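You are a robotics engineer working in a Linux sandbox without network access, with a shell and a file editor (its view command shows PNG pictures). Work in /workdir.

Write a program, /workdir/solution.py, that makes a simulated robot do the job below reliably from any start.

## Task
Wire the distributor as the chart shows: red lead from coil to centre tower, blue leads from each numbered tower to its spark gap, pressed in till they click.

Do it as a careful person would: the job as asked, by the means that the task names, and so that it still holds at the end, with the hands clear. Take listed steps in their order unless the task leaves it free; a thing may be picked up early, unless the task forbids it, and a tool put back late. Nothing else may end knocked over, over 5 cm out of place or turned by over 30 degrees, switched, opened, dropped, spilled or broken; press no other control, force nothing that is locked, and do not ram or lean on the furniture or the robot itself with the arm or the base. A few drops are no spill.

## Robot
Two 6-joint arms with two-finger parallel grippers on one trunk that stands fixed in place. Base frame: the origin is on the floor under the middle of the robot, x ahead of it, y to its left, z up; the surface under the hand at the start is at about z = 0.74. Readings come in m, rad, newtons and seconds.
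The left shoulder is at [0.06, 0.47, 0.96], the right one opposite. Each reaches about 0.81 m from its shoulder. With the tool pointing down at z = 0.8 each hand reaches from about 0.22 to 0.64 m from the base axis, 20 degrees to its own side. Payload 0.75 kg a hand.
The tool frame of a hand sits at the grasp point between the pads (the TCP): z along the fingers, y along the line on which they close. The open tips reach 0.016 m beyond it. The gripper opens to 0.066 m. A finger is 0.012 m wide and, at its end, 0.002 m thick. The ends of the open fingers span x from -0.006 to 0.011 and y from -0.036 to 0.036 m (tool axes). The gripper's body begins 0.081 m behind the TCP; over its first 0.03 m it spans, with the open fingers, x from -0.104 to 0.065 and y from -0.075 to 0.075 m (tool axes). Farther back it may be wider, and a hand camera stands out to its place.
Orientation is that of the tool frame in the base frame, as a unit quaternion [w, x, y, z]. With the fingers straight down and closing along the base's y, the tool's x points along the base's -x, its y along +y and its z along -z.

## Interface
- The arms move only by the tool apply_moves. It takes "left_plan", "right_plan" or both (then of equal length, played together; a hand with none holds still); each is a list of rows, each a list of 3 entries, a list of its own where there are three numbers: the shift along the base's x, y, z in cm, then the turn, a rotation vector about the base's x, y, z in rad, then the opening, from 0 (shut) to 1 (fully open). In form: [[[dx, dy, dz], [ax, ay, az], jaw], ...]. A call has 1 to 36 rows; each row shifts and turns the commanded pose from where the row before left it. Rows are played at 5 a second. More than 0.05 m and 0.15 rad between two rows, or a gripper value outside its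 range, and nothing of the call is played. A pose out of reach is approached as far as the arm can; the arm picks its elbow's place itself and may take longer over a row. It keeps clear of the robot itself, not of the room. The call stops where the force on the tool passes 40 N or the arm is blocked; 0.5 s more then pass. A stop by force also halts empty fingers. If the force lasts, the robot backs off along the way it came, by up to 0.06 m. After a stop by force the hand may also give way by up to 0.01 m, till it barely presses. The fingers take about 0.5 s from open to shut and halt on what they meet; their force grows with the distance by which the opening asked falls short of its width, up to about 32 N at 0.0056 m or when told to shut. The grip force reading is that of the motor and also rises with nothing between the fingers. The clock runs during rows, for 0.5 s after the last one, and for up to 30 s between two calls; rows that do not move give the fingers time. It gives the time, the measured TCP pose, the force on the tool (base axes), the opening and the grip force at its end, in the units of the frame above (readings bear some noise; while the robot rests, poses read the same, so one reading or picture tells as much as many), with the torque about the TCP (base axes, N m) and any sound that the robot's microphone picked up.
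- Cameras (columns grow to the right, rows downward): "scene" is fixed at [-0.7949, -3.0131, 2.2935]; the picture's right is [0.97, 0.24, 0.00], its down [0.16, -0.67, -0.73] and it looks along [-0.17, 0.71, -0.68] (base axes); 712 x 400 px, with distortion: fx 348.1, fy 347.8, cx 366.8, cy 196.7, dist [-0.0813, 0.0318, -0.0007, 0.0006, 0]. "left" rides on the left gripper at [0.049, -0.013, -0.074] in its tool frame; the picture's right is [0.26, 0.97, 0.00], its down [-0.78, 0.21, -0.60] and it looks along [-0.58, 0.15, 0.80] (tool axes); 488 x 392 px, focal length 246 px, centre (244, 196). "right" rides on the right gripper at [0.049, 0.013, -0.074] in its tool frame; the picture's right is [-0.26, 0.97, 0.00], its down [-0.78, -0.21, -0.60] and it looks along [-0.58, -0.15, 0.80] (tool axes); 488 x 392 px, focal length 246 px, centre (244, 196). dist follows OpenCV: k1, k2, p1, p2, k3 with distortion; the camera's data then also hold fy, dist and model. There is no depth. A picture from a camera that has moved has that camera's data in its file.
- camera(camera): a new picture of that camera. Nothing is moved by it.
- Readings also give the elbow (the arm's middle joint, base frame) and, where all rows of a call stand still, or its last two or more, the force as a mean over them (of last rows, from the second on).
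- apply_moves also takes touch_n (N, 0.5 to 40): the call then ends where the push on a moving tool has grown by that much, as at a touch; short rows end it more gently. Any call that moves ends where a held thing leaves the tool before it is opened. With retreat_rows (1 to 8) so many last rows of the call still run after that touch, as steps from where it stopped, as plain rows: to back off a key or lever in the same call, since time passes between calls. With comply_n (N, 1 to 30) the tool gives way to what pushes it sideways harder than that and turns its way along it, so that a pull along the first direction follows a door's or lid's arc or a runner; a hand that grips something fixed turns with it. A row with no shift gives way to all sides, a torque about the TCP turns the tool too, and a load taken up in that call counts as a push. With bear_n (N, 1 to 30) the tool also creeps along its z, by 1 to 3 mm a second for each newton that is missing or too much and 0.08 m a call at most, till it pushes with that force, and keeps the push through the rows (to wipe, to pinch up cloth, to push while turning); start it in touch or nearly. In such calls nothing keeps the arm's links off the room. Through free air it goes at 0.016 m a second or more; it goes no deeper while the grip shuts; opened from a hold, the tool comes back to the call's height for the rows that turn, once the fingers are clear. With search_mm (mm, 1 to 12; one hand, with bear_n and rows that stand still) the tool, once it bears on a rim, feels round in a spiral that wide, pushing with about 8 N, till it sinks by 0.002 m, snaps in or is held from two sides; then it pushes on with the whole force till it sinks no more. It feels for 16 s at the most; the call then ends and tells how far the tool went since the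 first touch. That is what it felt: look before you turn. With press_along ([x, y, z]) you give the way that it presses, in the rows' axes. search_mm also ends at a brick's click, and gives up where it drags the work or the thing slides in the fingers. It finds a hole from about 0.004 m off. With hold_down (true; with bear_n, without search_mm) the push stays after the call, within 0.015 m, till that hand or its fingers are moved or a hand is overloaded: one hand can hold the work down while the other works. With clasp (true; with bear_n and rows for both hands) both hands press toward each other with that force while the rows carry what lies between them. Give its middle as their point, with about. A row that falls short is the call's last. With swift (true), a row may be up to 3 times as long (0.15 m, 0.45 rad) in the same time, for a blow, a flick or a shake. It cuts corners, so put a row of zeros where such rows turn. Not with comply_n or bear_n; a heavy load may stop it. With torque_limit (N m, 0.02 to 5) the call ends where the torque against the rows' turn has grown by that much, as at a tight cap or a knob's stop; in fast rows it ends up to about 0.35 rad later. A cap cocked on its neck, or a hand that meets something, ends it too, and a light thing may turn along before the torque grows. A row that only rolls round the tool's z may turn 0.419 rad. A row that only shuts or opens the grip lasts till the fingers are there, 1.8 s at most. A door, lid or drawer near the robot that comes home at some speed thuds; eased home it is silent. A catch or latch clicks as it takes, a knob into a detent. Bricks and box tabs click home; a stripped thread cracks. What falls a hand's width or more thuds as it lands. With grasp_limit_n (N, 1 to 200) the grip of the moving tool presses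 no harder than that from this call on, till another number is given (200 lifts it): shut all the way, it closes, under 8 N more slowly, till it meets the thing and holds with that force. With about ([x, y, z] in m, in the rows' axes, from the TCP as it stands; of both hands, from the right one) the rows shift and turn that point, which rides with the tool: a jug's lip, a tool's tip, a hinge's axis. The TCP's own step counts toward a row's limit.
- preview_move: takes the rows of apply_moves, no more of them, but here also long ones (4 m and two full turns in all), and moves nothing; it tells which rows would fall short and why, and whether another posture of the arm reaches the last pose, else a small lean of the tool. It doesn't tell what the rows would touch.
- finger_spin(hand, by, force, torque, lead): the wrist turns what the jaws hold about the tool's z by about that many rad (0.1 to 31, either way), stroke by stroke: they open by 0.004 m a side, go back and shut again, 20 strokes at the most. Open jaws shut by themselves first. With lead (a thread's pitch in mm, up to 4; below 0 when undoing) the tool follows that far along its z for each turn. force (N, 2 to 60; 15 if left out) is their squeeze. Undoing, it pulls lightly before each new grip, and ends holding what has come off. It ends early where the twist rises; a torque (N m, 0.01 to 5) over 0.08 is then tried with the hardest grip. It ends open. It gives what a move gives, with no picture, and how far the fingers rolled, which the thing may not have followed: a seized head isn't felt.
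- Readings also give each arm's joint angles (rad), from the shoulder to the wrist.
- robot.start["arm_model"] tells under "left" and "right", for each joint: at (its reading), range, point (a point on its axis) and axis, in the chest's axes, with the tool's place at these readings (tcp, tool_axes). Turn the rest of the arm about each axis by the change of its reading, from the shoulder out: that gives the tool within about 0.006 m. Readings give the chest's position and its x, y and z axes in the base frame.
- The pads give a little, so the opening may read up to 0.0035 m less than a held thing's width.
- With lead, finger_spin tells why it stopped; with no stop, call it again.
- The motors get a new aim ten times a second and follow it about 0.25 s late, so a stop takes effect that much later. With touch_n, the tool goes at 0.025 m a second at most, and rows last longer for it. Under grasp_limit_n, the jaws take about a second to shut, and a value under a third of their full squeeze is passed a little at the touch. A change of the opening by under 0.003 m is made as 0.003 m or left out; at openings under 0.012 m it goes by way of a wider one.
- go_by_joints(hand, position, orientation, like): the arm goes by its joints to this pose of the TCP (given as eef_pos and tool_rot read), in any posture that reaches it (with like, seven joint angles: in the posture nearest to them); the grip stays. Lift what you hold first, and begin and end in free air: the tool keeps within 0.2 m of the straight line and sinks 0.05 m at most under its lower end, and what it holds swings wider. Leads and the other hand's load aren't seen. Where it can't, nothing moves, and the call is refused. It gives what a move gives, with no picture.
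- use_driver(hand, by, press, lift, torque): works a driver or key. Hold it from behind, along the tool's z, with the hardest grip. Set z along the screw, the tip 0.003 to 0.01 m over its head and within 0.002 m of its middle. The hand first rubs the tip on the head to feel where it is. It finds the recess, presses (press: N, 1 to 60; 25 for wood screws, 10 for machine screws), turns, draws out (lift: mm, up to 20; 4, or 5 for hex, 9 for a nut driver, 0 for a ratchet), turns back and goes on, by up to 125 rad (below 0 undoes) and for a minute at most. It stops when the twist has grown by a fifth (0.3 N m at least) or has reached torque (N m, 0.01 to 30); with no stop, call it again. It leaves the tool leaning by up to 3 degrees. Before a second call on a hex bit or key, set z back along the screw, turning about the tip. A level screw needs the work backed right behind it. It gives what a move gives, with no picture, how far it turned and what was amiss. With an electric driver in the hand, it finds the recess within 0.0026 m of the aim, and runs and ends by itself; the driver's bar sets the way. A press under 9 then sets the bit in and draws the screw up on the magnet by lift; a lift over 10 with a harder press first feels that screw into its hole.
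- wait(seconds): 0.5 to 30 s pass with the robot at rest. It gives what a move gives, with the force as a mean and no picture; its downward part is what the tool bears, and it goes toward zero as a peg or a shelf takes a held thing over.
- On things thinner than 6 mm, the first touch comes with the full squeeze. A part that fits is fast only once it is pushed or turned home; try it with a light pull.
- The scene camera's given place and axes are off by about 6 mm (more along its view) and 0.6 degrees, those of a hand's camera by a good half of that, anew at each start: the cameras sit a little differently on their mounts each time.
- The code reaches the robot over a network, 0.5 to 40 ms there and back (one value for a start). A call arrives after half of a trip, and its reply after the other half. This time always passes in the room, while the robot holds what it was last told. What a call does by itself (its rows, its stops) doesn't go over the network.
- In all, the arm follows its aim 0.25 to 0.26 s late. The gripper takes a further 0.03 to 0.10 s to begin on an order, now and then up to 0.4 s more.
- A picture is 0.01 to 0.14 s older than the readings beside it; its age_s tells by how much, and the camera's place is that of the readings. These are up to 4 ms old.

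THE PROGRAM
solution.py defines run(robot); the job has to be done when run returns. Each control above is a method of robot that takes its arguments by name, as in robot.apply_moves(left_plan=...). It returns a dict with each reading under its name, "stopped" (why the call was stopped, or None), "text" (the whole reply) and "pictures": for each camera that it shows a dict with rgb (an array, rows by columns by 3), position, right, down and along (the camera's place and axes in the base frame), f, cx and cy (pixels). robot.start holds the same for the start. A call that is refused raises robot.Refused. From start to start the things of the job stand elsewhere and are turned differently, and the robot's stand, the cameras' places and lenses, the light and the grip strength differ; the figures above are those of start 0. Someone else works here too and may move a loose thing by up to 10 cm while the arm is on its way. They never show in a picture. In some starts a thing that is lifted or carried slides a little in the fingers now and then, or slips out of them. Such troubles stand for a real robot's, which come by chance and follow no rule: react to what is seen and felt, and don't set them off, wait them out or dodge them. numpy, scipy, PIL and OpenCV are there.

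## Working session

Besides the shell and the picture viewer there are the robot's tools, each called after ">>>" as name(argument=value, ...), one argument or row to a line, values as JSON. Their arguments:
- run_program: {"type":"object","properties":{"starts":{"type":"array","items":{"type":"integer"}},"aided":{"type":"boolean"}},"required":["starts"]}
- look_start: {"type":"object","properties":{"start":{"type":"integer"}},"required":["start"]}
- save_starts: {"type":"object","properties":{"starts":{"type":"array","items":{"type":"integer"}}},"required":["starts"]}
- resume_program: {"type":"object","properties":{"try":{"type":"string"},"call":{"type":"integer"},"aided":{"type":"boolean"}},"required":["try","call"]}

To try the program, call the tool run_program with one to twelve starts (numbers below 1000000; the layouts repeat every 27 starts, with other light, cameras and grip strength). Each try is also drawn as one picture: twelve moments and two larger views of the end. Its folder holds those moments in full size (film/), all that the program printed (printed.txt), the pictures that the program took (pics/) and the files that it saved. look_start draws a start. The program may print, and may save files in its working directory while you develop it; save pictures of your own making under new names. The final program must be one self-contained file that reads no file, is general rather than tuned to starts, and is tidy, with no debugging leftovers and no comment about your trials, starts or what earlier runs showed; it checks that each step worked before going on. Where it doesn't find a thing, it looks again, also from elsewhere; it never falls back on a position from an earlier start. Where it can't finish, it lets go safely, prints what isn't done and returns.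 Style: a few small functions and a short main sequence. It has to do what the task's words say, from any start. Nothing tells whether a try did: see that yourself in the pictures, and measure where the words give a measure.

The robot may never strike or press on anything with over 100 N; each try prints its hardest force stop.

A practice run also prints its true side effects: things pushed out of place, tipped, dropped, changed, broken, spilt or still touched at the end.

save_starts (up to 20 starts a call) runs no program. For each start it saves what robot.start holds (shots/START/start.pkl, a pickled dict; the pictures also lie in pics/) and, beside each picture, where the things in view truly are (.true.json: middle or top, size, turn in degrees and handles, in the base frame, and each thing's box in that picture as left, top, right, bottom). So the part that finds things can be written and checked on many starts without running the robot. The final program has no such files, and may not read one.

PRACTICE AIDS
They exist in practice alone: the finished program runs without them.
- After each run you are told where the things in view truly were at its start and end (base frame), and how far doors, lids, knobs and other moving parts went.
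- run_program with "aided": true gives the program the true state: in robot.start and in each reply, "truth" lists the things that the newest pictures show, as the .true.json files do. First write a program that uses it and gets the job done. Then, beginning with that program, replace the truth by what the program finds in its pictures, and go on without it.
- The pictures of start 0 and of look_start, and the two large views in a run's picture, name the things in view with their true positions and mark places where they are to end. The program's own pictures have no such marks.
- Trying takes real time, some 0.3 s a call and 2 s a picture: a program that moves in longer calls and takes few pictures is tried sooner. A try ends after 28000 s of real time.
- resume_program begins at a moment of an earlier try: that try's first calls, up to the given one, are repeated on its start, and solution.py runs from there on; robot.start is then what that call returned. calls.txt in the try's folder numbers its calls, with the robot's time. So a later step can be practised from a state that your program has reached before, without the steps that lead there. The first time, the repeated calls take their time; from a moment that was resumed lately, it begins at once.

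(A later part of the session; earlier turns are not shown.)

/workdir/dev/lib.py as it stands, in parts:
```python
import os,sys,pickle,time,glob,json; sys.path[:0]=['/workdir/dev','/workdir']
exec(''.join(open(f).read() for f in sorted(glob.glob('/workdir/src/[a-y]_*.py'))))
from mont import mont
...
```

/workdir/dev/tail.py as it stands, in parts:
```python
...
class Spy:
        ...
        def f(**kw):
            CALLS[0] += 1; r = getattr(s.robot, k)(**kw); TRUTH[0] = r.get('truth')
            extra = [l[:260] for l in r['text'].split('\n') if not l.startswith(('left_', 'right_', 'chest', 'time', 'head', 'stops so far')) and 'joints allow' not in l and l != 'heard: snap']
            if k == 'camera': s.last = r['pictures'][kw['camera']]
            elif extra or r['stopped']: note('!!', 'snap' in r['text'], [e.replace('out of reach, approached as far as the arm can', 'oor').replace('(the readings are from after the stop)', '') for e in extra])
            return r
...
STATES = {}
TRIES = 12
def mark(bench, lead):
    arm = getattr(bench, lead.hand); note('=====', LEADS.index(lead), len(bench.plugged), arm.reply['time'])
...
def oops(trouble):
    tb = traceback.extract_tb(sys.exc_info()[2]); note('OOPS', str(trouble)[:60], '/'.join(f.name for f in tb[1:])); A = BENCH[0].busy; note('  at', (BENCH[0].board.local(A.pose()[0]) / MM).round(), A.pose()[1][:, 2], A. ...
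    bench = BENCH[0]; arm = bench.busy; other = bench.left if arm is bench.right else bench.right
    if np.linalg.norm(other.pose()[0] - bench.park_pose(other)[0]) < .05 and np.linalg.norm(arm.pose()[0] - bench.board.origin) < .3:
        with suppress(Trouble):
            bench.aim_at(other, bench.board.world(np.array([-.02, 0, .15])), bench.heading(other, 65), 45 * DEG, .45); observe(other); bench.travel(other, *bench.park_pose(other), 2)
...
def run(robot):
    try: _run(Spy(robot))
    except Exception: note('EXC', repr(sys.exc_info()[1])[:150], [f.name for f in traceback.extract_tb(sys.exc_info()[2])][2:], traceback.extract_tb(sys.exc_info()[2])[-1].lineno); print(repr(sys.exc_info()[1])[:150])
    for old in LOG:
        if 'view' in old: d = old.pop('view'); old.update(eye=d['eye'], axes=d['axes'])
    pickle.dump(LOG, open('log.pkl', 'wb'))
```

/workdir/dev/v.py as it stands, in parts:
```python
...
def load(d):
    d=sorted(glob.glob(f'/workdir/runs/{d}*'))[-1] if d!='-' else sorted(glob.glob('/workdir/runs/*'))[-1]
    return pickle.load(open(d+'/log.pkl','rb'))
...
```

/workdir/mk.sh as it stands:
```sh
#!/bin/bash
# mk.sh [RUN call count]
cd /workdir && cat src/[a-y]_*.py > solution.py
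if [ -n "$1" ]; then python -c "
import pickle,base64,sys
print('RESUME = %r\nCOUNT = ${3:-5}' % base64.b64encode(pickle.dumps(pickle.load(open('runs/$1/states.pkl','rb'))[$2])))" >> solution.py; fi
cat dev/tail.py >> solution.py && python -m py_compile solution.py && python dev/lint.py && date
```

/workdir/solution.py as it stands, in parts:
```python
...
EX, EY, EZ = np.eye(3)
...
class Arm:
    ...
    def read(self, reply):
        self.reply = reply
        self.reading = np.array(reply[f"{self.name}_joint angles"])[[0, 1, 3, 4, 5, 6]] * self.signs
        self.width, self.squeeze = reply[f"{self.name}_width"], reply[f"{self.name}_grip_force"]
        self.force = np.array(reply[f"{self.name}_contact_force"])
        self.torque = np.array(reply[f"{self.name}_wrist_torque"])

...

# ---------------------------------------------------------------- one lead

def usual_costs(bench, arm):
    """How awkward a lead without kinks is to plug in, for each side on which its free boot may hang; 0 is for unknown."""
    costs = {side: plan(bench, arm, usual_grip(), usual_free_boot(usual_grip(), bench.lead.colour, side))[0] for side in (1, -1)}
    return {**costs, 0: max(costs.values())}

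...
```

```bash
cd /workdir && cat src/f_bench.py; cat dev/l.sh dev/o.sh dev/stat3.py
```

```text
# ---------------------------------------------------------------- the bench

# Further things to keep clear of, as boxes in the board's frame: the vacuum can and the chart's place.
KEEP_OUT = np.array([[(24, -82, 50), (73, -30, 100)], [(150, -350, 0), (400, 350, 80)], [(185, -350, 0), (400, 350, 270)]]) * MM
TABLE_EDGES = 0.25, 0.6            # before the board's middle, and on either side of it
STAND = np.array([0.177, 0.84])    # x and z of the front edge of the plate that carries the arms

Lead = namedtuple("Lead", "hand colour sockets")
LEADS = [Lead("left", "red", ("coil", "centre tower")),
         *[Lead("left" if n == 1 else "right", "blue", (f"gap {n}", f"tower {n}")) for n in (1, 2, 3, 4)]]

# How a cable rises from a boot: share of the way to the other socket, height over this one in mm, and stiffness.
LEGS = {"gap": [(0, 40, 1), (0, 85, 1), (-0.02, 130, 0.6), (-0.02, 175, 0.4), (0.04, 208, 0.35), (0.2, 222, 0.35), (0.45, 205, 0.35)],
        "tower": [(0, 40, 1), (0.03, 70, 1), (0.17, 100, 0.7), (0.36, 122, 0.4), (0.55, 142, 0.35)],
        "coil": [(0, 40, 1), (0.04, 85, 1), (0.15, 125, 0.5), (0.3, 165, 0.35), (0.5, 195, 0.35)]}
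LEGS["centre"] = LEGS["coil"]


@lru_cache
def obstacles(plugged):
    """The board's round parts with the boots in these sockets, points on their cables and how stiff each point is."""
    parts, cables = [ROUND_PARTS / MM], [np.zeros((0, 4))]
    for name, other in [ends for lead in LEADS for ends in (lead.sockets, lead.sockets[::-1]) if ends[0] in plugged]:
        (x, y, z), (x1, y1, _) = SOCKETS[name], SOCKETS[other]
        parts += [(x, y, 0, z + 27, 8, 8), (x, y, 0, z + 42, 5, 5)]
        leg = np.array([(x + share * (x1 - x), y + share * (y1 - y), z + rise, stiff) for share, rise, stiff in LEGS[name.split()[0]]])
        cables += [np.linspace(a, b, 2, endpoint=False) for a, b in zip(leg, leg[1:])] + [leg[-1]]
    cables = np.vstack(cables)
    return np.vstack(parts) * MM, cables[:, :3] * MM, cables[:, 3]


class Bench:
    """The arms, the board and the sockets that hold a boot."""

    def __init__(self, robot):
        self.arms = self.left, self.right = Arm(robot, "left"), Arm(robot, "right")
        self.board = self.chart = self.busy = self.watcher = None
        self.sightings, self.plugged = [], ()
        self.lying, self.awkward, self.dropped = [], [], False
        self.side = 0     # of the held boot's fellow: 1 is to the left, 0 unknown
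        self.slung = 0    # the end of the gripper's rail over which the held lead hangs, if any
        self.begin(LEADS[0])

    def begin(self, lead):
        self.lead, self.choice, self.failed = lead, (None, None), []
        self.expected = self.doubtful = None
        self.rejections, self.patience = 0, np.inf

    def other(self, arm):
        return self.left if arm is self.right else self.right

    def anchor(self):
        """Where the lead in hand is plugged in, while that is so at one end only; else None."""
        ends = [self.board.socket(name) for name in self.lead.sockets if name in self.plugged]
        return ends[0] if len(ends) == 1 else None

    def seated(self):
        return [Boot(self.board.socket(name) - PIN * EZ, EZ) for name in self.plugged]

    def heading(self, arm, degrees):
        """A direction, counted from the board's x away from the arm's own side."""
        return self.board.yaw - degrees * DEG * arm.side

    def failures(self, kind, vector, within):
        """How often a choice like this has ended in a mishap."""
        return sum(np.linalg.norm(vector - other) < within for other_kind, other in self.failed if other_kind == kind)

    def clearances(self, centres, radii=0.0):
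        """How far each ball is from the board, the boots in it and the chart."""
        p, parts = self.board.local(centres)[:, None], obstacles(self.plugged)[0]
        to_parts = np.maximum(np.hypot(p[..., 0] - parts[:, 0], p[..., 1] - parts[:, 1]) - (parts[:, 4] + parts[:, 5]) / 2, 0)
        to_parts = np.hypot(to_parts, np.maximum(p[..., 2] - parts[:, 3], 0))
        boxes = np.vstack([BOXES, KEEP_OUT])
        to_boxes = np.linalg.norm(np.maximum(np.maximum(boxes[:, 0] - p, p - boxes[:, 1]), 0), axis=2)
        return np.minimum(to_parts.min(axis=1), to_boxes.min(axis=1)) - radii

    def room(self, centres, radii):
        """How far some balls are from the board, the table and the robot's stand."""
        to_stand = np.linalg.norm(np.maximum(centres[:, ::2] - STAND, 0), axis=1)
        return (np.minimum.reduce([self.clearances(centres), centres[:, 2] - TABLE + 0.008, to_stand]) - radii).min()

    def need_room(self, arm, point, axes, opening):
        if self.room(*arm.balls(point, axes, opening)) < -0.004:
            raise Trouble(f"there is no room for the {arm.name} hand")

    def snag(self, centres, radii):
        """How badly some balls run into the cables that are in, from 0 to 1."""
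        _, points, stiffness = obstacles(self.plugged)
        gaps = (cdist(points, self.board.local(centres)) - radii).min(axis=1)
        return (0.8 * stiffness * ramp(gaps, 0.012, -0.015) + 0.2 * ramp(gaps, 0.06, 0) ** 2).max(initial=0)

    def strain(self, arm, point, axes, opening, room=0.003):
        """How awkward a tool pose is: 0 when it is easy, above 10 when it is out of the question."""
        q = arm.solve(point, axes)
        if q is None:
            return 100.0
        balls = arm.balls(point, axes, opening)
        return float(4 * ramp(arm.stretch(point, axes), 0.58, 0.602) + 3 * ramp(q[4], 0.35, 0.14) + 3 * ramp(abs(q[3]), 2.4, 2.75)
                     + 8 * max(0.0, 1 - self.room(*balls) / room) ** 2 + 8 * self.snag(*balls))

    def easiest(self, arm, choices, room=0.003, swing=0.0, opening=None):
        """Of some (cost, pose, ...), the one with the least cost, strain and turning of the forearm."""
        def total(choice):
            q = arm.solve(*choice[1])
            if q is None:
                return np.inf
            return choice[0] + self.strain(arm, *choice[1], opening or max(arm.opening, arm.width), room) + swing * abs(q - arm.q)[3]

        return min(choices, key=total)

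    def nearly(self, arm, point, axes, step=0.07):
        """A pose, leaned a little where that suits the wrist better."""
        return self.easiest(arm, [((abs(lean) + abs(veer)) / step, (point, turn(EZ * veer) @ turn(axes[:, 1] * lean) @ axes))
                                  for lean in np.arange(-3, 4) * step for veer in np.arange(-3, 4) * step], 0.002, 1.0)[1]

    def leeway(self, arm, q):
        """How far the hand and its boot are from the board and the cables, and a lead that is half in from being taut."""
        (centres, radii), slack = arm.balls(*arm.pose(q), arm.opening if arm.held is None else arm.width), 1
        if arm.held is not None:
            boot = [arm.place(arm.held.at(s), q) for s in (0, 0.02, 0.04)]
            centres, radii = np.vstack([centres, boot]), np.r_[radii, 0, 0.008, 0.008]
            if self.anchor() is not None:
                slack = (0.2 if self.lead.colour == "red" else 0.26) - np.linalg.norm(boot[1] - self.anchor())
        return min(self.room(centres, radii), 0.015) - 0.03 * self.snag(centres, radii) + 0.3 * min(slack, 0)

    def travel(self, arm, point, axes, speed=1.5, within=0.02):
        """Goes to a pose by the shortest way that leaves enough leeway: straight, or lifted and drawn back at its ends."""
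        ends = [arm.pose(), (point, axes)]
        goal = arm.solve(point, axes)
        if goal is None:
            raise Trouble(f"the {arm.name} arm can't reach {point.round(2)}")
        ways = []
        for lift, *backs in ((0,), (0, 0, 0), (0.03, 0, 0), (0, 0.05, 0.05), (0.02, 0.11), (0.04, 0.05, 0.05), (0.02, 0, 0.11),
                             (0.02, 0.11, 0.11), (0.08, 0.15), (0.1, 0.05, 0.05), (0.02, 0.18, 0.18), (0.1, 0.15, 0.15)):
            vias = [arm.solve(np.r_[p[:2], max(ends[0][0][2], point[2]) + lift] - back * level(bearing(a[:, 2] - a[:, 0])), a)
                    for (p, a), back in zip(ends, backs)]
            stops = [arm.q, *[via for via in vias if via is not None], goal]
            path = [q for a, b in zip(stops, stops[1:]) for q in arm.path(a, b, speed)]
            tips = np.array([arm.place(TIPS, q) for q in path])
            wanted = np.minimum.reduce([np.full(len(path), 0.015)] + [
                self.leeway(arm, q) + 0.2 * np.linalg.norm(tips - arm.place(TIPS, q), axis=1) for q in (arm.q, goal)])
            ways.append((min([self.leeway(arm, q) for q in path] - wanted) - 0.0002 * len(ways), path))
            if ways[-1][0] > -0.004:
                break
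        margin, path = max(ways, key=lambda way: way[0])
        if len(ways) > 1: note('  way', len(ways), margin / MM)
        arm.follow(path)
        if np.linalg.norm(arm.pose()[0] - point) > within:
            arm.go(point, axes, 0.6, within)

    def park_pose(self, arm):
        return np.array([0.26, 0.47 * arm.side, 1.04]), tool_axes(-0.3 * arm.side, 15 * DEG)

    def park(self, arm):
        self.travel(arm, *self.park_pose(arm))
        arm.opening = FULL_OPENING
        arm.reset(*self.park_pose(arm))

    def use(self, arm):
        """Makes this the arm that works, and gets the other out of its way."""
        if self.busy not in (None, arm):
            self.travel(self.busy, *self.park_pose(self.busy), 2)
        self.busy = arm

    def dismiss_watcher(self):
        watcher, self.watcher = self.watcher, None
        if watcher:
            self.travel(watcher, *self.park_pose(watcher), 2)

    def calibrate(self, viewer, latest):
        """Adds a view, given in the board's frame, and fits the board's place, the joints' zeros and the cameras' mounts anew."""
        self.sightings.append((viewer, viewer.reading, latest))
        spread = np.tile(np.repeat([0.04, 0.002, 0.004], [6, 3, 3]), 2)

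        def misfit(x):
            board, errors = Board(*x[:3]), {self.left: x[3:15], self.right: x[15:]}
            rows = []
            for arm, reading, view in self.sightings:
                eye, axes = arm.camera_pose(reading, errors[arm])
                rows += [(board.world(view.eye) - eye) / MM, turn_of(board.axes @ view.axes @ axes.T) / (0.2 * DEG)]
            return np.r_[np.concatenate(rows), x[3:] / spread, x[2] / 0.2]

        start = np.r_[self.board.origin[:2], self.board.yaw, self.left.errors, self.right.errors]
        x = least_squares(misfit, start, loss="soft_l1", f_scale=2, x_scale=0.01, max_nfev=15).x
        self.board, self.left.errors, self.right.errors = Board(*x[:3]), x[3:15], x[15:]

    def find_board(self, arm):
        """Looks for the board without knowing where it is, from several places if need be."""
        for y, heading in ((0.16, -20), (0.05, -10), (0.28, -25), (0.05, -30), (0.14, -40)):
            y = arm.side * np.clip(y + (self.board.origin[1] * arm.side if self.board else 0), 0, 0.4)
            arm.go(np.array([0.26, y, 1.06]), tool_axes(heading * arm.side * DEG, 8 * DEG), 1.5, 0.03)
            view = arm.look()
            agree, eye, axes = search_board(view)
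            if agree > 280:
                if self.board is None:
                    yaw = turn_of(view.axes @ axes.T)[2]
                    self.board = Board(*(view.eye - turn(EZ * yaw) @ eye)[:2], yaw)
                view.eye, view.axes = eye, axes
                return self.calibrate(arm, view)
        raise Trouble("the board is nowhere to be seen")

    def survey(self):
        """Finds the board and the chart, and calibrates each arm by looking at the board from several sides."""
        for arm in self.arms:
            arm.reset(*self.park_pose(arm))
            arm.feel_slack()
        for arm in self.arms:
            self.find_board(arm)
            for heading, pitch, distance in ((50, -10, 0.36), (35, 30, 0.31), (5, 50, 0.31), (45, 55, 0.30), (80, 45, 0.32)):
                pose = arm.watch_pose(self.board.world(np.array([0, 0, 0.08])),
                                      self.heading(arm, heading), pitch * DEG, distance)
                if self.strain(arm, *pose, FULL_OPENING, 0.04) < 7:
                    self.travel(arm, *pose, 2)
                    view = arm.look()
                    _, pixels, normals = self.board.edges(view)
                    (du, dv), _ = view.best_shift(pixels, normals, 30)
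                    view.axes = view.axes @ turn(np.array([dv, -du, 0]) / view.f)
                    if self.board.align(view, (8, 6, 5, 4, 3, 2, 2)) > 230:
                        view.eye, view.axes = self.board.local(view.eye), self.board.axes.T @ view.axes
                        self.calibrate(arm, view)
            self.park(arm)
        self.chart = self.board.world(find_chart([view for *_, view in self.sightings]))
        self.sightings.clear()

    def close_look(self, arm):
        """A view from near the board, with the camera's pose corrected by the board's edges: afresh, or as last time."""
        view = arm.look()
        points, pixels, normals = self.board.edges(view)
        eye, axes, view.agree, view.board, fits = view.eye, view.axes, 0, self.board, []
        if len(points) > 30:
            (du, dv), _ = view.best_shift(pixels, normals, 12)
            distance = np.median((points - eye) @ axes[:, 2])
            for shift in (-axes @ np.array([du, dv, 0]) * distance / view.f, arm.correction):
                view.eye, view.axes = eye + shift, axes
                fits.append((self.board.align(view, (5, 4, 3, 2, 2), 0.002, 0.008), view.eye, view.axes))
            view.agree, view.eye, view.axes = max(fits, key=lambda fit: fit[0])
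            arm.correction = view.eye - eye + distance * (view.axes - axes)[:, 2]
        return view

    def aim_at(self, arm, point, heading, pitch, distance):
        """Turns the open hand's camera to a point, from about this side; tells whether it could."""
        arm.opening = FULL_OPENING
        pose = self.easiest(arm, [((abs(veer) + abs(lean)) * 4, arm.watch_pose(point, heading + veer, pitch + lean, distance + back))
                                  for veer in np.arange(-4, 5) * 0.15 for lean in np.arange(-3, 3) * 0.15 for back in (0, 0.04)],
                            0.02, 0.3)[1]
        with suppress(Trouble):
            if self.strain(arm, *pose, FULL_OPENING, 0.02) < 7:
                self.travel(arm, *pose)
                return True
        return False
#!/bin/bash
# l.sh RUN START LEAD : compact story from a lead on
awk -v k="===== $3 " 'index($0,k){f=1} f' /workdir/runs/$1_start$2/notes.txt | grep -E "${P:- free | plan | take |OOPS|draw|cable|chosen|EXC}" | cut -d' ' -f2- | sed 's/  */ /g; s/\[ /[/g; s/ \]/]/g; s/\. / /g; s/\.\]/]/g; s/\b0\.\([0-9]\)/.\1/g; s/ cost / $/; s/ ((.*//; s/the lead hangs awkwardly.*/awk/; s/second_end/2nd/; s/first_end/1st/; s/take_and_plug.//; s/did not get through its move (stopped in row [0-9]*/stop/; s/.move.follow.command//; s/.follow.command//; s/OOPS the/!!/; s/OOPS/!!/; s/chosen blue/ch/' | cut -c1-${W:-110} | head -${N:-40} | tr '\n' ';'; echo
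#!/bin/bash
# o.sh RUN : mishaps per start
for d in $(ls -d /workdir/runs/$1_* | sort -V); do echo "${d##*start}: $(grep -E "OOPS|EXC|pop|hooked|=====" $d/notes.txt | awk '/=====/{k=$4; next} {$1=""; print "L" k $0}' | sed 's/the lead hangs awkwardly.*/awk/; s/second_end/2nd/; s/first_end/1st/; s/did not get through its move (stopped in row [0-9]*/stop/; s/.move.follow.command//; s/.follow.command//; s/OOPS the //; s/OOPS //; s/ hooked 0.*/ hk/' | cut -c1-${W:-80} | tr '\n' ';')"; done
import glob,re,sys,numpy as np
num=lambda s:[float(x) for x in re.findall(r'-?\d+\.?\d*',s)]
rows=[]
for d in sorted(glob.glob('/workdir/runs/*_start*')):
    run=d.split('/')[-1]
    if int(run[:3])<34: continue
    try: L=open(d+'/notes.txt').read().split('\n')
    except: continue
    cur=None; lead=None
    for l in L:
        w=l.split()
        if len(w)<3: continue
        if w[2]=='=====':
            if w[3]!=lead: cur=None
            lead=w[3]
        if w[2]=='free' and 'unseen' not in l: cur=dict(run=run.replace('_start',':')[1:],lead=lead,f=num(l.split('free')[1])[:3],t='',take=None); rows.append(cur)
        elif cur:
            if w[2]=='plan': cur['cost']=num(l.split('cost')[1])[0]; cur['exp']=num(l.split('cost')[1])[1:4]
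            if w[2]=='entry' and 'h' not in cur: cur['h']=int(w[-3])
            if w[2]=='take' and not cur['take']: cur['take']=num(l.split('take')[1])[:3]; cur['tc']=w[3]+' $%d h%d'%tuple(num(l.split('cost')[1])[:2])
            if w[2]=='draw': cur['t']+='D'
            if w[2]=='OOPS':
                if 'awkward' in l: rows.pop(); cur=None
                else: cur['t']+='X'
I=lambda v:','.join(str(int(x)) for x in v)
if __name__=='__main__':
  for r in sorted([r for r in rows if r['lead']==sys.argv[1] and 'h' in r and r['take']],key=lambda r:(r['f'][1]>0,r['h']+np.degrees(np.arctan2(r['f'][1],r['f'][0])))):
    a=r['h']+np.degrees(np.arctan2(r['f'][1],r['f'][0]))
    print(r['run'],I(r['f']),'h%d a%d $%d'%(r['h'],a,r['cost']),'>',I(r['take']),r['tc'],r['t'][:5])
```

```bash
cd /workdir && grep -n "note(\|mark(\|oops(\|TRIES\|forces" src/*.py | cut -c1-110; cat src/e_arm.py; cat dev/lint.py; cat dev/ed.py
```

```text
src/e_arm.py:133:        note('  slack', (self.slack * 1e3).round(), (self.sag * 1e3).round())
src/f_bench.py:147:        if len(ways) > 1: note('  way', len(ways), margin / MM)
src/g_grip.py:73:    if np.linalg.norm(boot.axis - last.axis) > .09: note('pivot', round(np.arcsin(-boot.axis 
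src/g_grip.py:87:        note('held', (grip / MM + 10 * EZ).round(1), arm.held.axis, arm.width / MM)
src/g_grip.py:258:    note('chart legs', legs)
src/g_grip.py:279:        note('chart', round(slant / DEG), w / MM, arm.width / MM, arm.squeeze)
src/g_grip.py:299:        note('drawn', round(distance / MM), round(pull))
src/g_grip.py:311:        note('chart way', way)
src/g_grip.py:380:        note('seen', [(round(b.score, 2), round(b.agree, 2)) for b in new], 'pairs', sorted(
src/g_grip.py:444:    U = upright_pose(arm.held, 0 * EZ, 0)[1]; note('free', *([(U @ (boot.at(.027) - arm.held
src/g_grip.py:479:    note('take', arm.name[0], (bench.board.local(boot.at(0.027)) / MM).round(), boot.axis.ro
src/g_grip.py:494:            note('refound', (bench.board.local(boot.at(0.027)) / MM).round(), boot.axis.roun
src/h_plug.py:66:        S = screening(bench.close_look(watcher), Boot(top, EZ)); note('watch', cost, round(he
src/h_plug.py:85:        note('  one', ((boot.tip - bench.board.socket(name)) / MM).round(1), (boot.axis[:2] /
src/h_plug.py:93:    note('  off', (offset / MM).round(1), (boot.axis[:2] / DEG).round(1), int(view.agree), bo
src/h_plug.py:119:        note('lowered')
src/h_plug.py:133:    start, snaps, forces = arm.q, arm.snaps, []
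src/h_plug.py:140:            forces.append(f'{arm.force[2]:.0f}/{np.hypot(*arm.force[:2]):.0f}/{(arm.pose(sta
src/h_plug.py:144:    note('  press', *forces)
src/h_plug.py:151:        note('higher', short / MM)
src/h_plug.py:189:        if hooks or hooked or entry.socket == 'tower 1': note('hooked' if hooked else '  out
src/h_plug.py:212:        note('face', round(aside / DEG), round(heading / DEG), bench.strain(arm, *pose, arm.
src/h_plug.py:228:    note('entry', name, 'cost', entry.cost, 'h', round(entry.heading / DEG), 'w', round(entr
src/h_plug.py:235:    note('  force', arm.force)
src/i_main.py:23:    note([(b.colour, b.at(.027)[:2], round(bearing(b.axis) / DEG), b.clutter, int(lies[b].sid
src/i_main.py:52:            note('chosen', boot.colour, boot.at(.027), round(tilt / DEG))
src/i_main.py:125:    note('plan', entry.socket, round(entry.heading / DEG), 'cost', cost, (bench.board.local(
src/i_main.py:152:            note('filled', name, blackness(view, boot), agree)
src/i_main.py:199:    note('draw', arm.name, grip.cost, round(bearing(grip.toward) / DEG), (bench.board.local(
src/i_main.py:206:    note('cable', arm.width / MM)
src/i_main.py:279:        if len(bench.failed) >= TRIES:
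src/i_main.py:282:            mark(bench, lead)
src/i_main.py:293:            oops(trouble)
src/i_main.py:302:    note('inspect', [[round(blackness(view, boot), 1) for boot in bench.seated()] for view i

# ---------------------------------------------------------------- the arms

UPPER_ARM, FOREARM, HAND = np.array([0.06, 0, 0.3]), 0.3, 0.2
TIPS = np.array([0.01, 0, 0.015])
FOLDED = 0.12                                                     # any nearer, the wrist would meet the shoulder
JOINT_LOW = np.array([-3.0, -1.75, 0.36, -2.75, 0.14, -2.9])
JOINT_HIGH = np.array([3.0, 1.2, 3.0, 2.75, 2.15, 2.9])
SLACK = np.array([0.003, 0.0145, 0.0075, 0.005, 0.005, 0.004])    # how far friction lets a joint trail its aim
SAG = np.array([0, 0.021, 0.007, 0, 0, 0])                        # how far the weight takes it past its aim
STIFFNESS = np.array([300, 240, 260, 90, 90, 90])                 # N m per rad
FULL_OPENING = 0.066
# Balls that fill a finger and the rest of the left hand: x, y, z in the tool's frame and radius, in mm.
FINGER = np.array([(6, 1, 13, 2.5), (0, 1, 13, 2.5), (9, 3, 1, 3.5), (-2, 3, 1, 3.5), (13, 4.5, -13, 5), (-6, 4.5, -14, 5),
                   (16, 6, -25, 6.5), (-12, 6, -28, 6.5), (19, 7.5, -36, 8), (23, 9, -49, 10), (-20, 9, -50, 10),
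                   (0, 9, -52, 10), (12, 10, -70, 12), (-12, 10, -70, 12)]) * MM
PALM = np.array([*[(x, y, -89, 13) for x in (-9, 9) for y in np.linspace(-64, 64, 8)],
                 *[(x, y, -83, 6) for x in (-16, 16) for y in (-71, 71)],
                 (0, 0, -120, 26), (0, 0, -160, 33), (0, 0, -200, 35), (54, -13, -79, 14), (33, -9, -88, 8),
                 (-42, 0, -115, 18), (-80, 0, -112, 28), (3, 0, -14, 8), (0, 0, -36, 10), (0, 0, -60, 10)]) * MM


class Arm:
    """One arm, moved in joint space; q holds its joint angles, corrected by the calibration."""

    def __init__(self, robot, name):
        self.robot, self.name, self.side = robot, name, 1 if name == "left" else -1
        self.shoulder = np.array([0.06, 0.47 * self.side, 0.96])
        self.signs = np.array([-self.side, 1, 1, -self.side, 1, -self.side])
        self.errors = np.zeros(12)                                # joint zeros, camera's shift, camera's turn
        self.read(robot.start if f"{name}_width" in robot.start else robot.wait(seconds=0.5))
        self.slack, self.sag, self.correction = SLACK, SAG, np.zeros(3)
        self.aim, self.lag = self.reading - SAG, np.zeros(6)
        self.opening, self.snaps = self.width, 0
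        self.mount = self.held = self.taken_at = None

    def read(self, reply):
        self.reply = reply
        self.reading = np.array(reply[f"{self.name}_joint angles"])[[0, 1, 3, 4, 5, 6]] * self.signs
        self.width, self.squeeze = reply[f"{self.name}_width"], reply[f"{self.name}_grip_force"]
        self.force = np.array(reply[f"{self.name}_contact_force"])
        self.torque = np.array(reply[f"{self.name}_wrist_torque"])

    @property
    def q(self):
        return self.reading + self.errors[:6]

    def pose(self, q=None):
        q = self.q if q is None else q
        upper = turn(EZ * q[0]) @ turn(EY * q[1])
        fore = upper @ turn(EY * q[2])
        axes = fore @ turn(EZ * q[3]) @ turn(EY * q[4]) @ turn(EZ * q[5])
        return self.shoulder + upper @ UPPER_ARM + FOREARM * fore[:, 2] + HAND * axes[:, 2], axes

    def stretch(self, point, axes):
        return np.linalg.norm(point - HAND * axes[:, 2] - self.shoulder)

    def solve(self, point, axes):
        """The joint angles for a tool pose, or None. The wrist is always bent the same way, so it never flips."""
        wrist, span, upper = point - HAND * axes[:, 2] - self.shoulder, self.stretch(point, axes), np.linalg.norm(UPPER_ARM)
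        if span > 0.602 or np.hypot(*wrist[:2]) < FOLDED:
            return None
        crook = np.arctan2(UPPER_ARM[0], UPPER_ARM[2])
        shoulder = np.arccos(wrist[2] / span) - np.arccos((upper ** 2 + span ** 2 - FOREARM ** 2) / (2 * upper * span)) - crook
        elbow = np.pi - np.arccos((upper ** 2 + FOREARM ** 2 - span ** 2) / (2 * upper * FOREARM)) + crook
        m = (turn(EZ * bearing(wrist)) @ turn(EY * (shoulder + elbow))).T @ axes
        q = np.array([bearing(wrist), shoulder, elbow, np.arctan2(m[1, 2], m[0, 2]),
                      np.arccos(np.clip(m[2, 2], -1, 1)), np.arctan2(m[2, 1], -m[2, 0])])
        return q if (q > JOINT_LOW).all() and (q < JOINT_HIGH).all() else None

    def place(self, offset, q=None):
        """Where a point is that rides with the tool."""
        point, axes = self.pose(q)
        return point + axes @ offset

    def jacobian(self, offset, q=None, joints=6):
        """How a point that rides with the tool moves with each joint."""
        q = self.q if q is None else q
        return (np.array([self.place(offset, q + step) for step in 1e-5 * np.eye(6)[:joints]]) - self.place(offset, q)).T / 1e-5

    def path(self, start, goal, speed=1.0):
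        """Joint angles on the way between two: the wrist turns evenly while the fingertips go straight."""
        first, last = self.place(TIPS, start), self.place(TIPS, goal)
        count = int(max(np.linalg.norm(last - first) / 0.014, np.abs(goal - start).max() / 0.05) / speed) + 1
        path, swing = [], min(abs(goal[3] - start[3]), 2.6)
        for share in (1 - np.cos(np.linspace(0, np.pi, count + 1)[1:])) / 2:
            q = start + share * (goal - start)
            q[4] = max(q[4] * np.cos(swing / 2) / np.cos((share - 0.5) * swing), JOINT_LOW[4])
            for _ in range(3):
                slope = self.jacobian(TIPS, q, 3)
                miss = first + share * (last - first) - self.place(TIPS, q)
                miss += max(FOLDED - (self.place(-HAND * EZ, q) + miss - self.shoulder) @ level(q[0]), 0) * level(q[0])
                q[:3] += np.linalg.solve(slope.T @ slope + 0.002 * np.eye(3), slope.T @ miss)
            path.append(np.clip(q, JOINT_LOW, JOINT_HIGH))
        return path[:-1] + [goal]

    def rows(self, step):
        """Moves the joints' aims by a step; gives it as one row, or as several where it is too long for that."""
        for parts in range(1, 200):
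            poses = [self.pose(self.aim + share * step) for share in np.linspace(0, 1, parts + 1)]
            moves = np.array([(100 * (p1 - p0), turn_of(r1 @ r0.T)) for (p0, r0), (p1, r1) in zip(poses, poses[1:])])
            if (np.linalg.norm(moves, axis=2) < [4.2, 0.13]).all():
                break
        self.aim = self.aim + step
        return [[*move, float(np.clip(self.opening / FULL_OPENING, 0, 1))] for move in moves.tolist()]

    def command(self, steps, rest=1, **options):
        """Plays steps of the joints' aims, and counts the snaps that are heard meanwhile."""
        rows = [row for step in list(steps) + [np.zeros(6)] * rest for row in self.rows(step)]
        for first in range(0, len(rows), 36):
            self.read(self.robot.apply_moves(**{f"{self.name}_plan": rows[first:first + 36]}, **options))
            text = self.reply["text"]
            self.snaps += bool(re.search(r"^heard.*(snap|click)", text, re.M))
            short = any(float(m) > 0.004 or float(rad) > 0.02 for m, rad in re.findall(r"short by ([\d.]+) m and ([\d.]+) rad", text))
            if short or self.reply["stopped"] or "commanded pose is now" in text:
                self.aim, self.lag = self.reading - self.sag * short, np.minimum(self.sag, self.slack)
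                raise Trouble(f"the {self.name} arm did not get through its move ({self.reply['stopped'] or 'fell short'})")

    def take_up(self, change):
        """The step of the aims that makes this change of the joints in spite of their slack."""
        slack = np.where(np.abs(change) > 2e-4, self.slack * np.sign(change) - self.lag, 0)
        self.lag = self.lag + slack
        return change + slack

    def feel_slack(self):
        """Rocks the joints a little in free air to learn their slack and sag in this posture."""
        trails = []
        for way in np.array([[1, 1, -1, 1, 1, 1], [-1, -1, 1, -1, -1, -1]]):
            self.command([(self.reading - self.sag + way * (1.3 * SLACK + 0.004) - self.aim) / 3] * 3)
            trails.append(self.aim - self.reading)
        self.sag, self.lag = -(trails[0] + trails[1]) / 2, (trails[1] - trails[0]) / 2
        self.slack = np.clip(np.abs(self.lag), 0.4 * SLACK, 1.6 * SLACK)
        note('  slack', (self.slack * 1e3).round(), (self.sag * 1e3).round())

    def relax(self):
        """Takes the load off the hand without moving it."""
        self.lag = np.zeros(6)
        self.command([(self.reading - self.sag - self.aim) / 3] * 3)

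    def follow(self, path):
        self.command([self.take_up(step) for step in np.diff([self.q, *path], axis=0)])

    def move(self, q, speed=1.0):
        self.follow(self.path(self.q, q, speed))

    def reset(self, point, axes):
        """Goes to a pose in free air from any posture, and so learns exactly where the joints are aimed."""
        q, (*xyz, w) = self.solve(point, axes), Rotation.from_matrix(axes).as_quat()
        try:
            self.read(self.robot.go_by_joints(hand=self.name, position=point.tolist(), orientation=[w, *xyz],
                                              like=np.insert(q * self.signs, 2, 0).tolist()))
        except self.robot.Refused as refusal:
            raise Trouble(f"the {self.name} arm can't go to its rest: {refusal}")
        self.aim = q
        self.lag = np.clip(q + self.sag - self.reading, -self.slack, self.slack)

    def go(self, point, axes=None, speed=1.0, within=0.006):
        q = self.solve(point, self.pose()[1] if axes is None else axes)
        if q is None:
            raise Trouble(f"the {self.name} arm can't reach {point.round(2)}")
        for _ in range(3):
            self.move(q, speed)
            if np.linalg.norm(self.pose()[0] - point) < within:
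                break
            if np.linalg.norm(self.force) > 16:
                raise Trouble(f"something is in the {self.name} hand's way")

    def shift(self, vector, offset=np.zeros(3)):
        """A small move of a point that rides with the tool, by the three big joints; one that overshoots has less slack."""
        change = np.r_[np.linalg.solve(self.jacobian(offset)[:, :3], vector), 0, 0, 0]
        goal, reverses = self.q + change, self.lag * change < 0
        self.move(goal, 0.5)
        self.slack = np.clip(self.slack - 0.4 * reverses * np.sign(change) * (self.q - goal), 0.25 * SLACK, self.slack)
        self.lag = np.clip(self.lag, -self.slack, self.slack)

    def lean(self, spin, offset):
        """A small turn about a point that rides with the tool, as far as the wrist can make it without swinging round."""
        def misfit(q):
            return np.r_[10 * (self.place(offset, q) - self.place(offset)), turn_of(self.pose(q)[1] @ axes.T), 0.055 * (q - self.q)]

        axes, bounds = turn(spin) @ self.pose()[1], (np.minimum(JOINT_LOW, self.q - 0.001), np.maximum(JOINT_HIGH, self.q + 0.001))
        self.move(least_squares(misfit, self.q, bounds=bounds, max_nfev=20).x, 0.4)

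    def lower(self, distance, offset):
        """Lets a point that rides with the tool down by the shoulder alone."""
        change = np.zeros(6)
        change[1] = -distance / self.jacobian(offset)[2, 1]
        step = self.take_up(change)
        step[[0, 2]] = -self.lag[[0, 2]]
        self.lag[[0, 2]] = 0
        self.command([step - change] + [change / 3] * 3)

    def grip(self, opening, **options):
        self.opening = opening
        self.command([], rest=3, **options)

    def release(self, opening):
        self.held = None
        self.grip(opening)

    def has_boot(self):
        return 0.011 < self.width < 0.019

    def camera_pose(self, reading, errors):
        point, axes = self.pose(reading + errors[:6])
        return point + axes @ (self.mount[0] + errors[6:9]), axes @ turn(errors[9:]) @ self.mount[1]

    def look(self):
        view = View(self.robot.camera(camera=self.name)["pictures"][self.name])
        if self.mount is None:
            w, *xyz = self.reply[f"{self.name}_tool_rot"]
            axes = Rotation.from_quat([*xyz, w]).as_matrix()
            self.mount = axes.T @ (view.eye - self.reply[f"{self.name}_eef_pos"]), axes.T @ view.axes
        view.eye, view.axes = self.camera_pose(self.reading, self.errors)
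        return view

    def seen_pose(self, view):
        """The tool's pose as it follows from a view whose camera pose has been corrected."""
        axes = view.axes @ (turn(self.errors[9:]) @ self.mount[1]).T
        return view.eye - axes @ (self.mount[0] + self.errors[6:9]), axes

    def watch_pose(self, point, heading, pitch, distance):
        """A tool pose that shows a point just beyond the fingertips."""
        axes = tool_axes(heading, pitch)
        return point - axes @ (np.array([0.0485, -0.013 * self.side, -0.074])
                               + distance * unit(np.array([-0.3, 0.1 * self.side, 0.95]))), axes

    def balls(self, point, axes, opening):
        """The hand as balls: centres and radii."""
        fingers = FINGER + [0, opening / 2, 0, 0]
        balls = np.vstack([fingers, fingers * [1, -1, 1, 1], PALM * [1, self.side, 1, 1]])
        return point + balls[:, :3] @ axes.T, balls[:, 3]
import symtable,builtins
src=open('/workdir/solution.py').read()
def walk(s,g):
    for x in s.get_symbols():
        if s.get_type()=='function' and x.is_global() and x.get_name() not in g|{'RESUME','COUNT'}: print('undefined',s.get_name(),x.get_name())
    for c in s.get_children(): walk(c,g)
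top=symtable.symtable(src,'s','exec'); walk(top,{x.get_name() for x in top.get_symbols() if x.is_assigned() or x.is_imported()}|set(dir(builtins)))
def sub(f, a, b):
    f = '/workdir/' + f; s = open(f).read(); assert s.count(a) == 1, (f, a, s.count(a)); open(f, 'w').write(s.replace(a, b))
def between(f, a, b, new):
    f = '/workdir/' + f; s = open(f).read(); i = s.index(a); j = s.index(b, i) if b else len(s); open(f, 'w').write(s[:i] + new + s[j:])
A, B, C, D, E, F, G, H, I = ['src/' + n + '.py' for n in 'a_head b_view c_board d_boot e_arm f_bench g_grip h_plug i_main'.split()]
```

```bash
cd /workdir && cat > dev/final.py <<'EOF'
import glob, re, subprocess
s = ''.join(open(f).read() for f in sorted(glob.glob('/workdir/src/[a-y]_*.py')))
def sub(a, b):
    global s
    assert s.count(a) == 1, (a, s.count(a)); s = s.replace(a, b)
s = re.sub(r"        S = (screening\(.*?, EZ\)\)); note\(.*\n        if S < ", r"        if \1 < ", s)
sub("start, snaps, forces = arm.q, arm.snaps, []", "start, snaps = arm.q, arm.snaps")
sub("oops(trouble)", 'print(f"Trying again, as {trouble}.")')
s = re.sub(r"^ *(if .*: |U = .*; )?(note|mark|forces\.append)\(.*\n", "", s, flags=re.M)
s = re.sub(r"^ *w = arm.width\n", "", s, flags=re.M)
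assert not re.search(r"\bnote\(|\bmark\(|\boops\(", s)
open('/workdir/solution.py', 'w').write(s)
subprocess.run('cd /workdir && python -m py_compile solution.py && python dev/lint.py && wc -l solution.py && date', shell=True)
EOF
cd dev && python - <<'EOF'
from ed import *
sub(I, "\n# ---------------------------------------------------------------- one lead\n", "\n# ---------------------------------------------------------------- one lead\n\nTRIES = 12    # mishaps after which a lead is given up\n\n")
sub('dev/tail.py', "TRIES = 12\n", "")
EOF
cd .. && python dev/final.py && cp solution.py final_v1.py && ./mk.sh; python dev/stat3.py 2
```

```text
2005 solution.py
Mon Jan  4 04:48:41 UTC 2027
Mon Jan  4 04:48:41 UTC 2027
34:17 0,-75,-119 h6 a-84 $15 > -99,-112,66 l $4 h-13 
45:13 -32,-60,-120 h42 a-76 $16 > -94,-104,67 l $4 h14 
50:40 -27,-62,-109 h46 a-67 $14 > -115,-95,27 l $22 h-37 
34:15 -11,-91,-146 h31 a-65 $12 > -49,-97,78 r $12 h108 
58:114 -20,-79,-97 h40 a-64 $14 > -48,-89,77 l $14 h-25 
58:82 -8,-65,-82 h35 a-62 $12 > -97,-92,66 l $4 h-11 
45:6 -13,-71,-92 h40 a-60 $13 > -44,-83,77 l $8 h-7 
50:34 -8,-73,-93 h36 a-60 $13 > -97,-76,66 l $3 h3 
34:24 -4,-56,-76 h35 a-59 $13 > -97,-89,66 l $6 h-24 
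51:76 -4,-62,-85 h35 a-58 $12 > -96,-91,65 l $3 h-4 
34:18 2,-60,-76 h30 a-58 $12 > -57,-120,100 l $6 h-16 
34:0 -3,-62,-79 h35 a-57 $10 > -97,-81,66 l $3 h-4 
46:27 -3,-62,-84 h35 a-57 $12 > -96,-89,66 l $3 h3 
45:12 -4,-65,-86 h36 a-57 $12 > -97,-75,66 l $3 h-4 
46:50 13,-59,-83 h21 a-56 $14 > -98,-89,66 l $4 h-11 
58:56 -7,-64,-84 h40 a-56 $12 > -95,-85,66 l $3 h4 
51:41 -5,-77,-130 h40 a-53 $13 > -94,-123,66 l $4 h8 
45:9 -4,-68,-84 h40 a-53 $11 > -96,-76,66 l $3 h4 
51:47 3,-71,-122 h36 a-51 $12 > -115,-111,27 l $6 h2 
58:172 -3,-70,-89 h41 a-51 $11 > -96,-83,66 l $3 h3 
58:144 -1,-64,-84 h40 a-50 $11 > -97,-110,70 l $3 h-12 
45:7 16,-67,-84 h26 a-50 $12 > -97,-86,66 l $4 h21 
45:16 0,-59,-82 h40 a-50 $10 > -96,-82,66 l $3 h10 
58:61 0,-63,-82 h40 a-50 $10 > -95,-73,66 l $3 h4 
45:11 -1,-72,-98 h41 a-49 $12 > -46,-86,77 l $10 h-13 XDXDX
51:43 -4,-82,-160 h44 a-48 $13 > -111,-119,26 l $10 h0 
34:2 -106,-78,-72 h95 a-48 $11 > -9,-36,39 l $15 h37 XDXXX
46:53 -4,-70,-90 h45 a-48 $12 > -51,-87,80 r $13 h117 X
45:20 9,-75,-133 h36 a-47 $11 > -94,-118,68 l $4 h-1 
50:65 3,-76,-127 h41 a-46 $11 > -94,-121,67 l $3 h15 
46:36 -2,-71,-89 h45 a-46 $11 > -95,-87,67 l $3 h11 
50:63 0,-70,-89 h45 a-45 $11 > -94,-90,66 l $3 h12 
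58:92 7,-72,-92 h41 a-43 $11 > -51,-91,77 l $16 h-31 XXXXX
46:45 8,-68,-97 h41 a-42 $15 > -39,-83,77 l $11 h-13 
45:14 10,-72,-136 h40 a-42 $12 > -94,-114,66 l $4 h4 
42:2 4,-66,-89 h45 a-41 $12 > -95,-91,66 l $3 h11 
58:117 4,-66,-86 h45 a-41 $11 > -71,-95,77 l $9 h45 
51:90 33,-47,-73 h15 a-39 $10 > -99,-95,65 l $3 h-24 
46:38 13,-67,-90 h41 a-38 $11 > -49,-88,78 l $12 h19 XX
46:33 14,-63,-84 h40 a-37 $11 > -97,-87,68 l $3 h2 
58:87 9,-66,-88 h45 a-37 $11 > -95,-89,66 l $3 h10 
34:6 27,-54,-182 h28 a-35 $11 > -87,-96,64 l $9 h32 XXDXX
50:60 13,-66,-84 h45 a-33 $11 > -68,-95,77 r $17 h92 X
50:29 20,-63,-81 h45 a-27 $11 > -51,-91,77 l $16 h-31 X
42:19 -6,-67,-84 h68 a-27 $18 > -47,-152,69 r $13 h112 
34:1 -12,-72,-87 h74 a-25 $20 > -42,-152,70 r $12 h112 
51:35 33,72,-69 h79 a144 $6 > -123,-27,28 l $4 h42 
46:52 21,71,-87 h75 a148 $8 > -126,2,28 l $6 h-49 
42:22 14,71,-98 h75 a153 $9 > -117,-19,26 l $11 h37 
42:1 -44,56,-145 h26 a154 $17 > -138,1,28 l $4 h36 XXDXX
58:62 19,79,-85 h78 a154 $7 > -102,-343,10 r $28 h91 DXDX
46:31 -2,66,-77 h65 a156 $8 > -122,3,28 l $7 h-43 
50:28 -45,60,-143 h30 a156 $15 > -143,-7,27 l $5 h-76 
51:55 -45,57,-142 h31 a159 $16 > -139,-7,25 l $5 h35 XX
34:4 -6,67,-83 h65 a160 $8 > -123,3,27 l $8 h-49 
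50:49 -69,31,-139 h5 a160 $12 > -116,-4,29 l $7 h-2 XXXX
45:8 -1,66,-95 h77 a167 $8 > -120,-23,29 l $6 h37 
51:145 2,65,-84 h80 a168 $10 > -109,-34,21 l $18 h5 XD
34:5 -12,66,-91 h75 a175 $13 > -126,-6,27 l $9 h-49 
34:10 -7,63,-82 h80 a176 $10 > -126,-55,27 l $16 h-78 X
51:127 -3,66,-85 h86 a178 $18 > -126,-20,26 l $22 h-91 
42:10 -9,64,-85 h81 a179 $12 > -124,-48,28 l $11 h-78 
50:32 -7,61,-87 h84 a180 $9 > -127,-10,28 l $5 h-43 
50:30 -5,70,-80 h96 a190 $16 > -128,-29,26 l $16 h-66 X
46:48 -4,69,-111 h99 a192 $11 > -127,-50,28 l $3 h-49 
42:3 -2,73,-91 h101 a192 $14 > -127,-41,27 r $17 h-78 X
51:39 -6,67,-95 h106 a201 $10 > -102,-153,66 l $8 h9 
```

```bash
cd /workdir && python - <<'EOF'
import pickle
L=pickle.load(open('runs/058_start92/log.pkl','rb'))
for i,e in enumerate(L):
    if 'bring' in e['tag']: print(i,e['tag'],e['arm'],e['board'])
e=[e for e in L if 'bring' in e['tag']][4]
for t in e['truth']: print(str(t)[:200])
EOF
```

```text
18 close_look/bring left (np.float64(0.43695226911263246), np.float64(0.08792901253957128), np.float64(0.013924744060333897))
34 close_look/bring left (np.float64(0.43695226911263246), np.float64(0.08792901253957128), np.float64(0.013924744060333897))
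57 close_look/bring left (np.float64(0.43695226911263246), np.float64(0.08792901253957128), np.float64(0.013924744060333897))
76 close_look/bring left (np.float64(0.43695226911263246), np.float64(0.08792901253957128), np.float64(0.013924744060333897))
103 close_look/bring right (np.float64(0.43695226911263246), np.float64(0.08792901253957128), np.float64(0.013924744060333897))
{'name': 'red ignition lead', 'centre': [0.509, 0.15, 0.987], 'corners': [[0.51, 0.194, 0.953], [0.48, 0.204, 0.923], [0.481, 0.1, 0.926], [0.533, 0.133, 1.048]], 'top_z': 1.05}
{'name': 'blue ignition lead', 'centre': [0.414, 0.115, 0.976], 'corners': [[0.504, 0.124, 0.92], [0.368, 0.114, 0.856], [0.368, 0.105, 1.031], [0.504, 0.124, 0.92]], 'top_z': 1.053}
{'name': 'lead boot', 'centre': [0.368, 0.115, 0.831], 'size': [0.016, 0.016, 0.054], 'yaw': -155.0, 'tilt': 1, 'foot_top_z': [0.804, 0.858]}
{'name': 'blue ignition lead', 'centre': [0.427, -0.177, 0.744], 'corners': [[0.343, -0.119, 0.748], [0.331, -0.167, 0.748], [0.5, -0.227, 0.743], [0.506, -0.198, 0.743]], 'top_z': 0.748}
{'name': 'lead boot', 'centre': [0.319, -0.117, 0.749], 'size': [0.016, 0.016, 0.054], 'yaw': -93.0, 'tilt': 92, 'foot_top_z': [0.74, 0.758]}
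{'name': 'lead boot', 'centre': [0.306, -0.166, 0.748], 'size': [0.016, 0.016, 0.054], 'yaw': -92.0, 'tilt': 90, 'foot_top_z': [0.74, 0.756]}
{'name': 'blue ignition lead', 'centre': [0.336, -0.069, 0.953], 'corners': [[0.266, -0.024, 0.917], [0.266, -0.024, 0.917], [0.386, -0.108, 0.995], [0.386, -0.108, 0.995]], 'top_z': 1.023}
{'name': 'lead boot', 'centre': [0.265, -0.024, 0.892], 'size': [0.016, 0.016, 0.054], 'yaw': -52.0, 'tilt': 4, 'foot_top_z': [0.865, 0.92]}
{'name': 'lead boot', 'centre': [0.322, -0.064, 0.803], 'size': [0.016, 0.016, 0.054], 'yaw': -46.0, 'tilt': 14, 'foot_top_z': [0.775, 0.832]}
{'name': 'blue ignition lead', 'centre': [0.482, -0.42, 0.744], 'corners': [[0.394, -0.374, 0.748], [0.383, -0.417, 0.748], [0.56, -0.457, 0.743], [0.563, -0.421, 0.743]], 'top_z': 0.748}
{'name': 'lead boot', 'centre': [0.37, -0.368, 0.748], 'size': [0.016, 0.016, 0.054], 'yaw': -105.0, 'tilt': 90, 'foot_top_z': [0.74, 0.756]}
{'name': 'lead boot', 'centre': [0.359, -0.41, 0.748], 'size': [0.016, 0.016, 0.054], 'yaw': -105.0, 'tilt': 90, 'foot_top_z': [0.74, 0.756]}
{'name': 'wiring chart', 'centre': [0.682, -0.029, 0.873], 'size': [0.42, 0.193, 0.265], 'yaw': -82.0, 'tilt': 0, 'foot_top_z': [0.74, 1.005]}
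```

```bash
cd /workdir && cat > dev/stat4.py <<'EOF'
import glob,re,sys,pickle,numpy as np
num=lambda s:[float(x) for x in re.findall(r'-?\d+\.?\d*',s)]
gap=sys.argv[1]; gy={'1':25,'2':-28,'3':-81,'4':-134}[gap]
out=[]
for d in sorted(glob.glob('/workdir/runs/*_start*')):
    run=d.split('/')[-1]
    if int(run[:3])<42: continue
    try: N=open(d+'/notes.txt').read().split('\n')
    except: continue
    L=None; f=None
    for k,l in enumerate(N):
        w=l.split()
        if len(w)>2 and w[2]=='free' and 'unseen' not in l: f=num(l.split('free')[1])[:3]
        if f and f' entry gap {gap}' in l and f[1]<0:
            tk=next((m for m in N[k:] if ' take ' in m),None)
            if not tk: continue
            try: L=L or pickle.load(open(d+'/log.pkl','rb'))
            except: break
            e=L[int(w[1][1:])]
            if not e['truth']: continue
            bx,by,yaw=e['board']; c,s=np.cos(yaw),np.sin(yaw)
            B=[]
            for t in e['truth']:
                if t['name']=='lead boot' and t['tilt']<60:
                    p=np.array(t['centre'])-[bx,by,.74]; p=np.array([c*p[0]+s*p[1],-s*p[0]+c*p[1],p[2]])*1000
                    if p[1]<gy-5 and p[0]<0: B.append((p.round().astype(int).tolist(),t['tilt']))
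            out.append((num(tk.split('take')[1])[:3],run.replace('_start',':')[1:],int(f[2]),'h'+w[-3],'w'+w[-1],sorted(B,key=lambda b:-b[0][2])))
for o in sorted(out,key=lambda o:o[0][2]): print(*[str(x).replace(' ','').replace('.0','') for x in o])
EOF
python dev/stat4.py 2
```

```text
[-111,-119,26] 51:43 -160 h44 w44 [([-178,-84,219],1),([-115,-150,54],14)]
[-115,-95,27] 50:40 -109 h46 w46 [([-161,-124,178],1),([-138,-183,69],8)]
[-115,-111,27] 51:47 -122 h36 w36 [([-165,-99,192],1),([-116,-165,62],4)]
[-96,-91,65] 51:76 -85 h35 w35 [([-171,-99,149],2),([-123,-148,64],14)]
[-99,-95,65] 51:90 -73 h15 w15 [([-192,-92,175],36),([-198,-64,142],3),([-183,-130,129],42),([-154,-112,60],13)]
[-95,-91,66] 42:2 -89 h45 w45 [([-152,-117,155],1),([-99,-157,71],14)]
[-97,-75,66] 45:12 -86 h36 w36 [([-167,-102,149],0),([-127,-152,73],14)]
[-94,-114,66] 45:14 -136 h40 w40 [([-172,-108,199],5),([-108,-158,66],3)]
[-96,-82,66] 45:16 -82 h40 w40 [([-158,-108,144],1),([-110,-154,61],14)]
[-97,-86,66] 45:7 -84 h26 w26 [([-183,-83,143],3),([-136,-137,56],13)]
[-96,-76,66] 45:9 -84 h40 w40 [([-164,-114,144],1),([-114,-158,61],14)]
[-96,-89,66] 46:27 -84 h35 w35 [([-173,-104,146],1),([-124,-156,61],13)]
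[-98,-89,66] 46:50 -83 h21 w21 [([-187,-70,148],4),([-149,-128,59],14)]
[-97,-76,66] 50:34 -93 h36 w36 [([-171,-102,153],1),([-126,-150,71],14)]
[-94,-90,66] 50:63 -89 h45 w45 [([-160,-119,153],1),([-110,-162,68],15)]
[-94,-123,66] 51:41 -130 h40 w40 [([-167,-103,195],4),([-122,-167,63],4)]
[-96,-83,66] 58:172 -89 h41 w41 [([-161,-117,148],0),([-112,-164,64],13)]
[-95,-85,66] 58:56 -84 h40 w40 [([-161,-112,149],1),([-113,-159,68],14)]
[-95,-73,66] 58:61 -82 h40 w40 [([-165,-107,147],1),([-116,-152,63],14)]
[-97,-92,66] 58:82 -82 h35 w35 [([-174,-101,149],0),([-136,-154,74],14)]
[-95,-89,66] 58:87 -88 h45 w45 [([-162,-117,149],4),([-106,-150,65],15)]
[-94,-104,67] 45:13 -120 h42 w42 [([-158,-119,188],2),([-139,-180,83],8)]
[-95,-87,67] 46:36 -89 h45 w45 [([-158,-124,153],0),([-108,-169,70],14)]
[-94,-121,67] 50:65 -127 h41 w41 [([-172,-104,192],1),([-117,-161,63],4)]
[-94,-118,68] 45:20 -133 h36 w36 [([-172,-105,199],4),([-114,-163,68],4)]
[-97,-87,68] 46:33 -84 h40 w40 [([-170,-109,149],3),([-114,-147,62],14)]
[-47,-152,69] 42:19 -84 h68 w68 [([-117,-142,156],1),([-58,-171,72],14)]
[-97,-110,70] 58:144 -84 h40 w40 [([-167,-113,146],0),([-124,-161,65],14)]
[-46,-86,77] 45:11 -98 h41 w41 [([-172,-105,159],6),([-108,-136,66],14)]
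[-44,-83,77] 45:6 -92 h40 w40 [([-172,-106,156],3),([-117,-149,67],14)]
[-39,-83,77] 46:45 -97 h41 w41 [([-170,-117,165],1),([-116,-157,75],14)]
[-51,-91,77] 50:29 -81 h45 w45 [([-159,-115,148],4),([-94,-144,77],12)]
[-68,-95,77] 50:60 -84 h45 w45 [([-154,-115,149],4),([-100,-146,66],16)]
[-48,-89,77] 58:114 -97 h40 w40 [([-162,-110,158],0),([-116,-158,74],14)]
[-71,-95,77] 58:117 -86 h45 w45 [([-153,-127,145],1),([-104,-164,66],15)]
[-51,-91,77] 58:92 -92 h41 w41 [([-173,-110,152],4),([-117,-150,63],14)]
[-49,-88,78] 46:38 -90 h41 w41 [([-165,-110,152],4),([-105,-145,67],14)]
[-51,-87,80] 46:53 -90 h45 w45 [([-163,-116,153],1),([-109,-157,68],14)]
```

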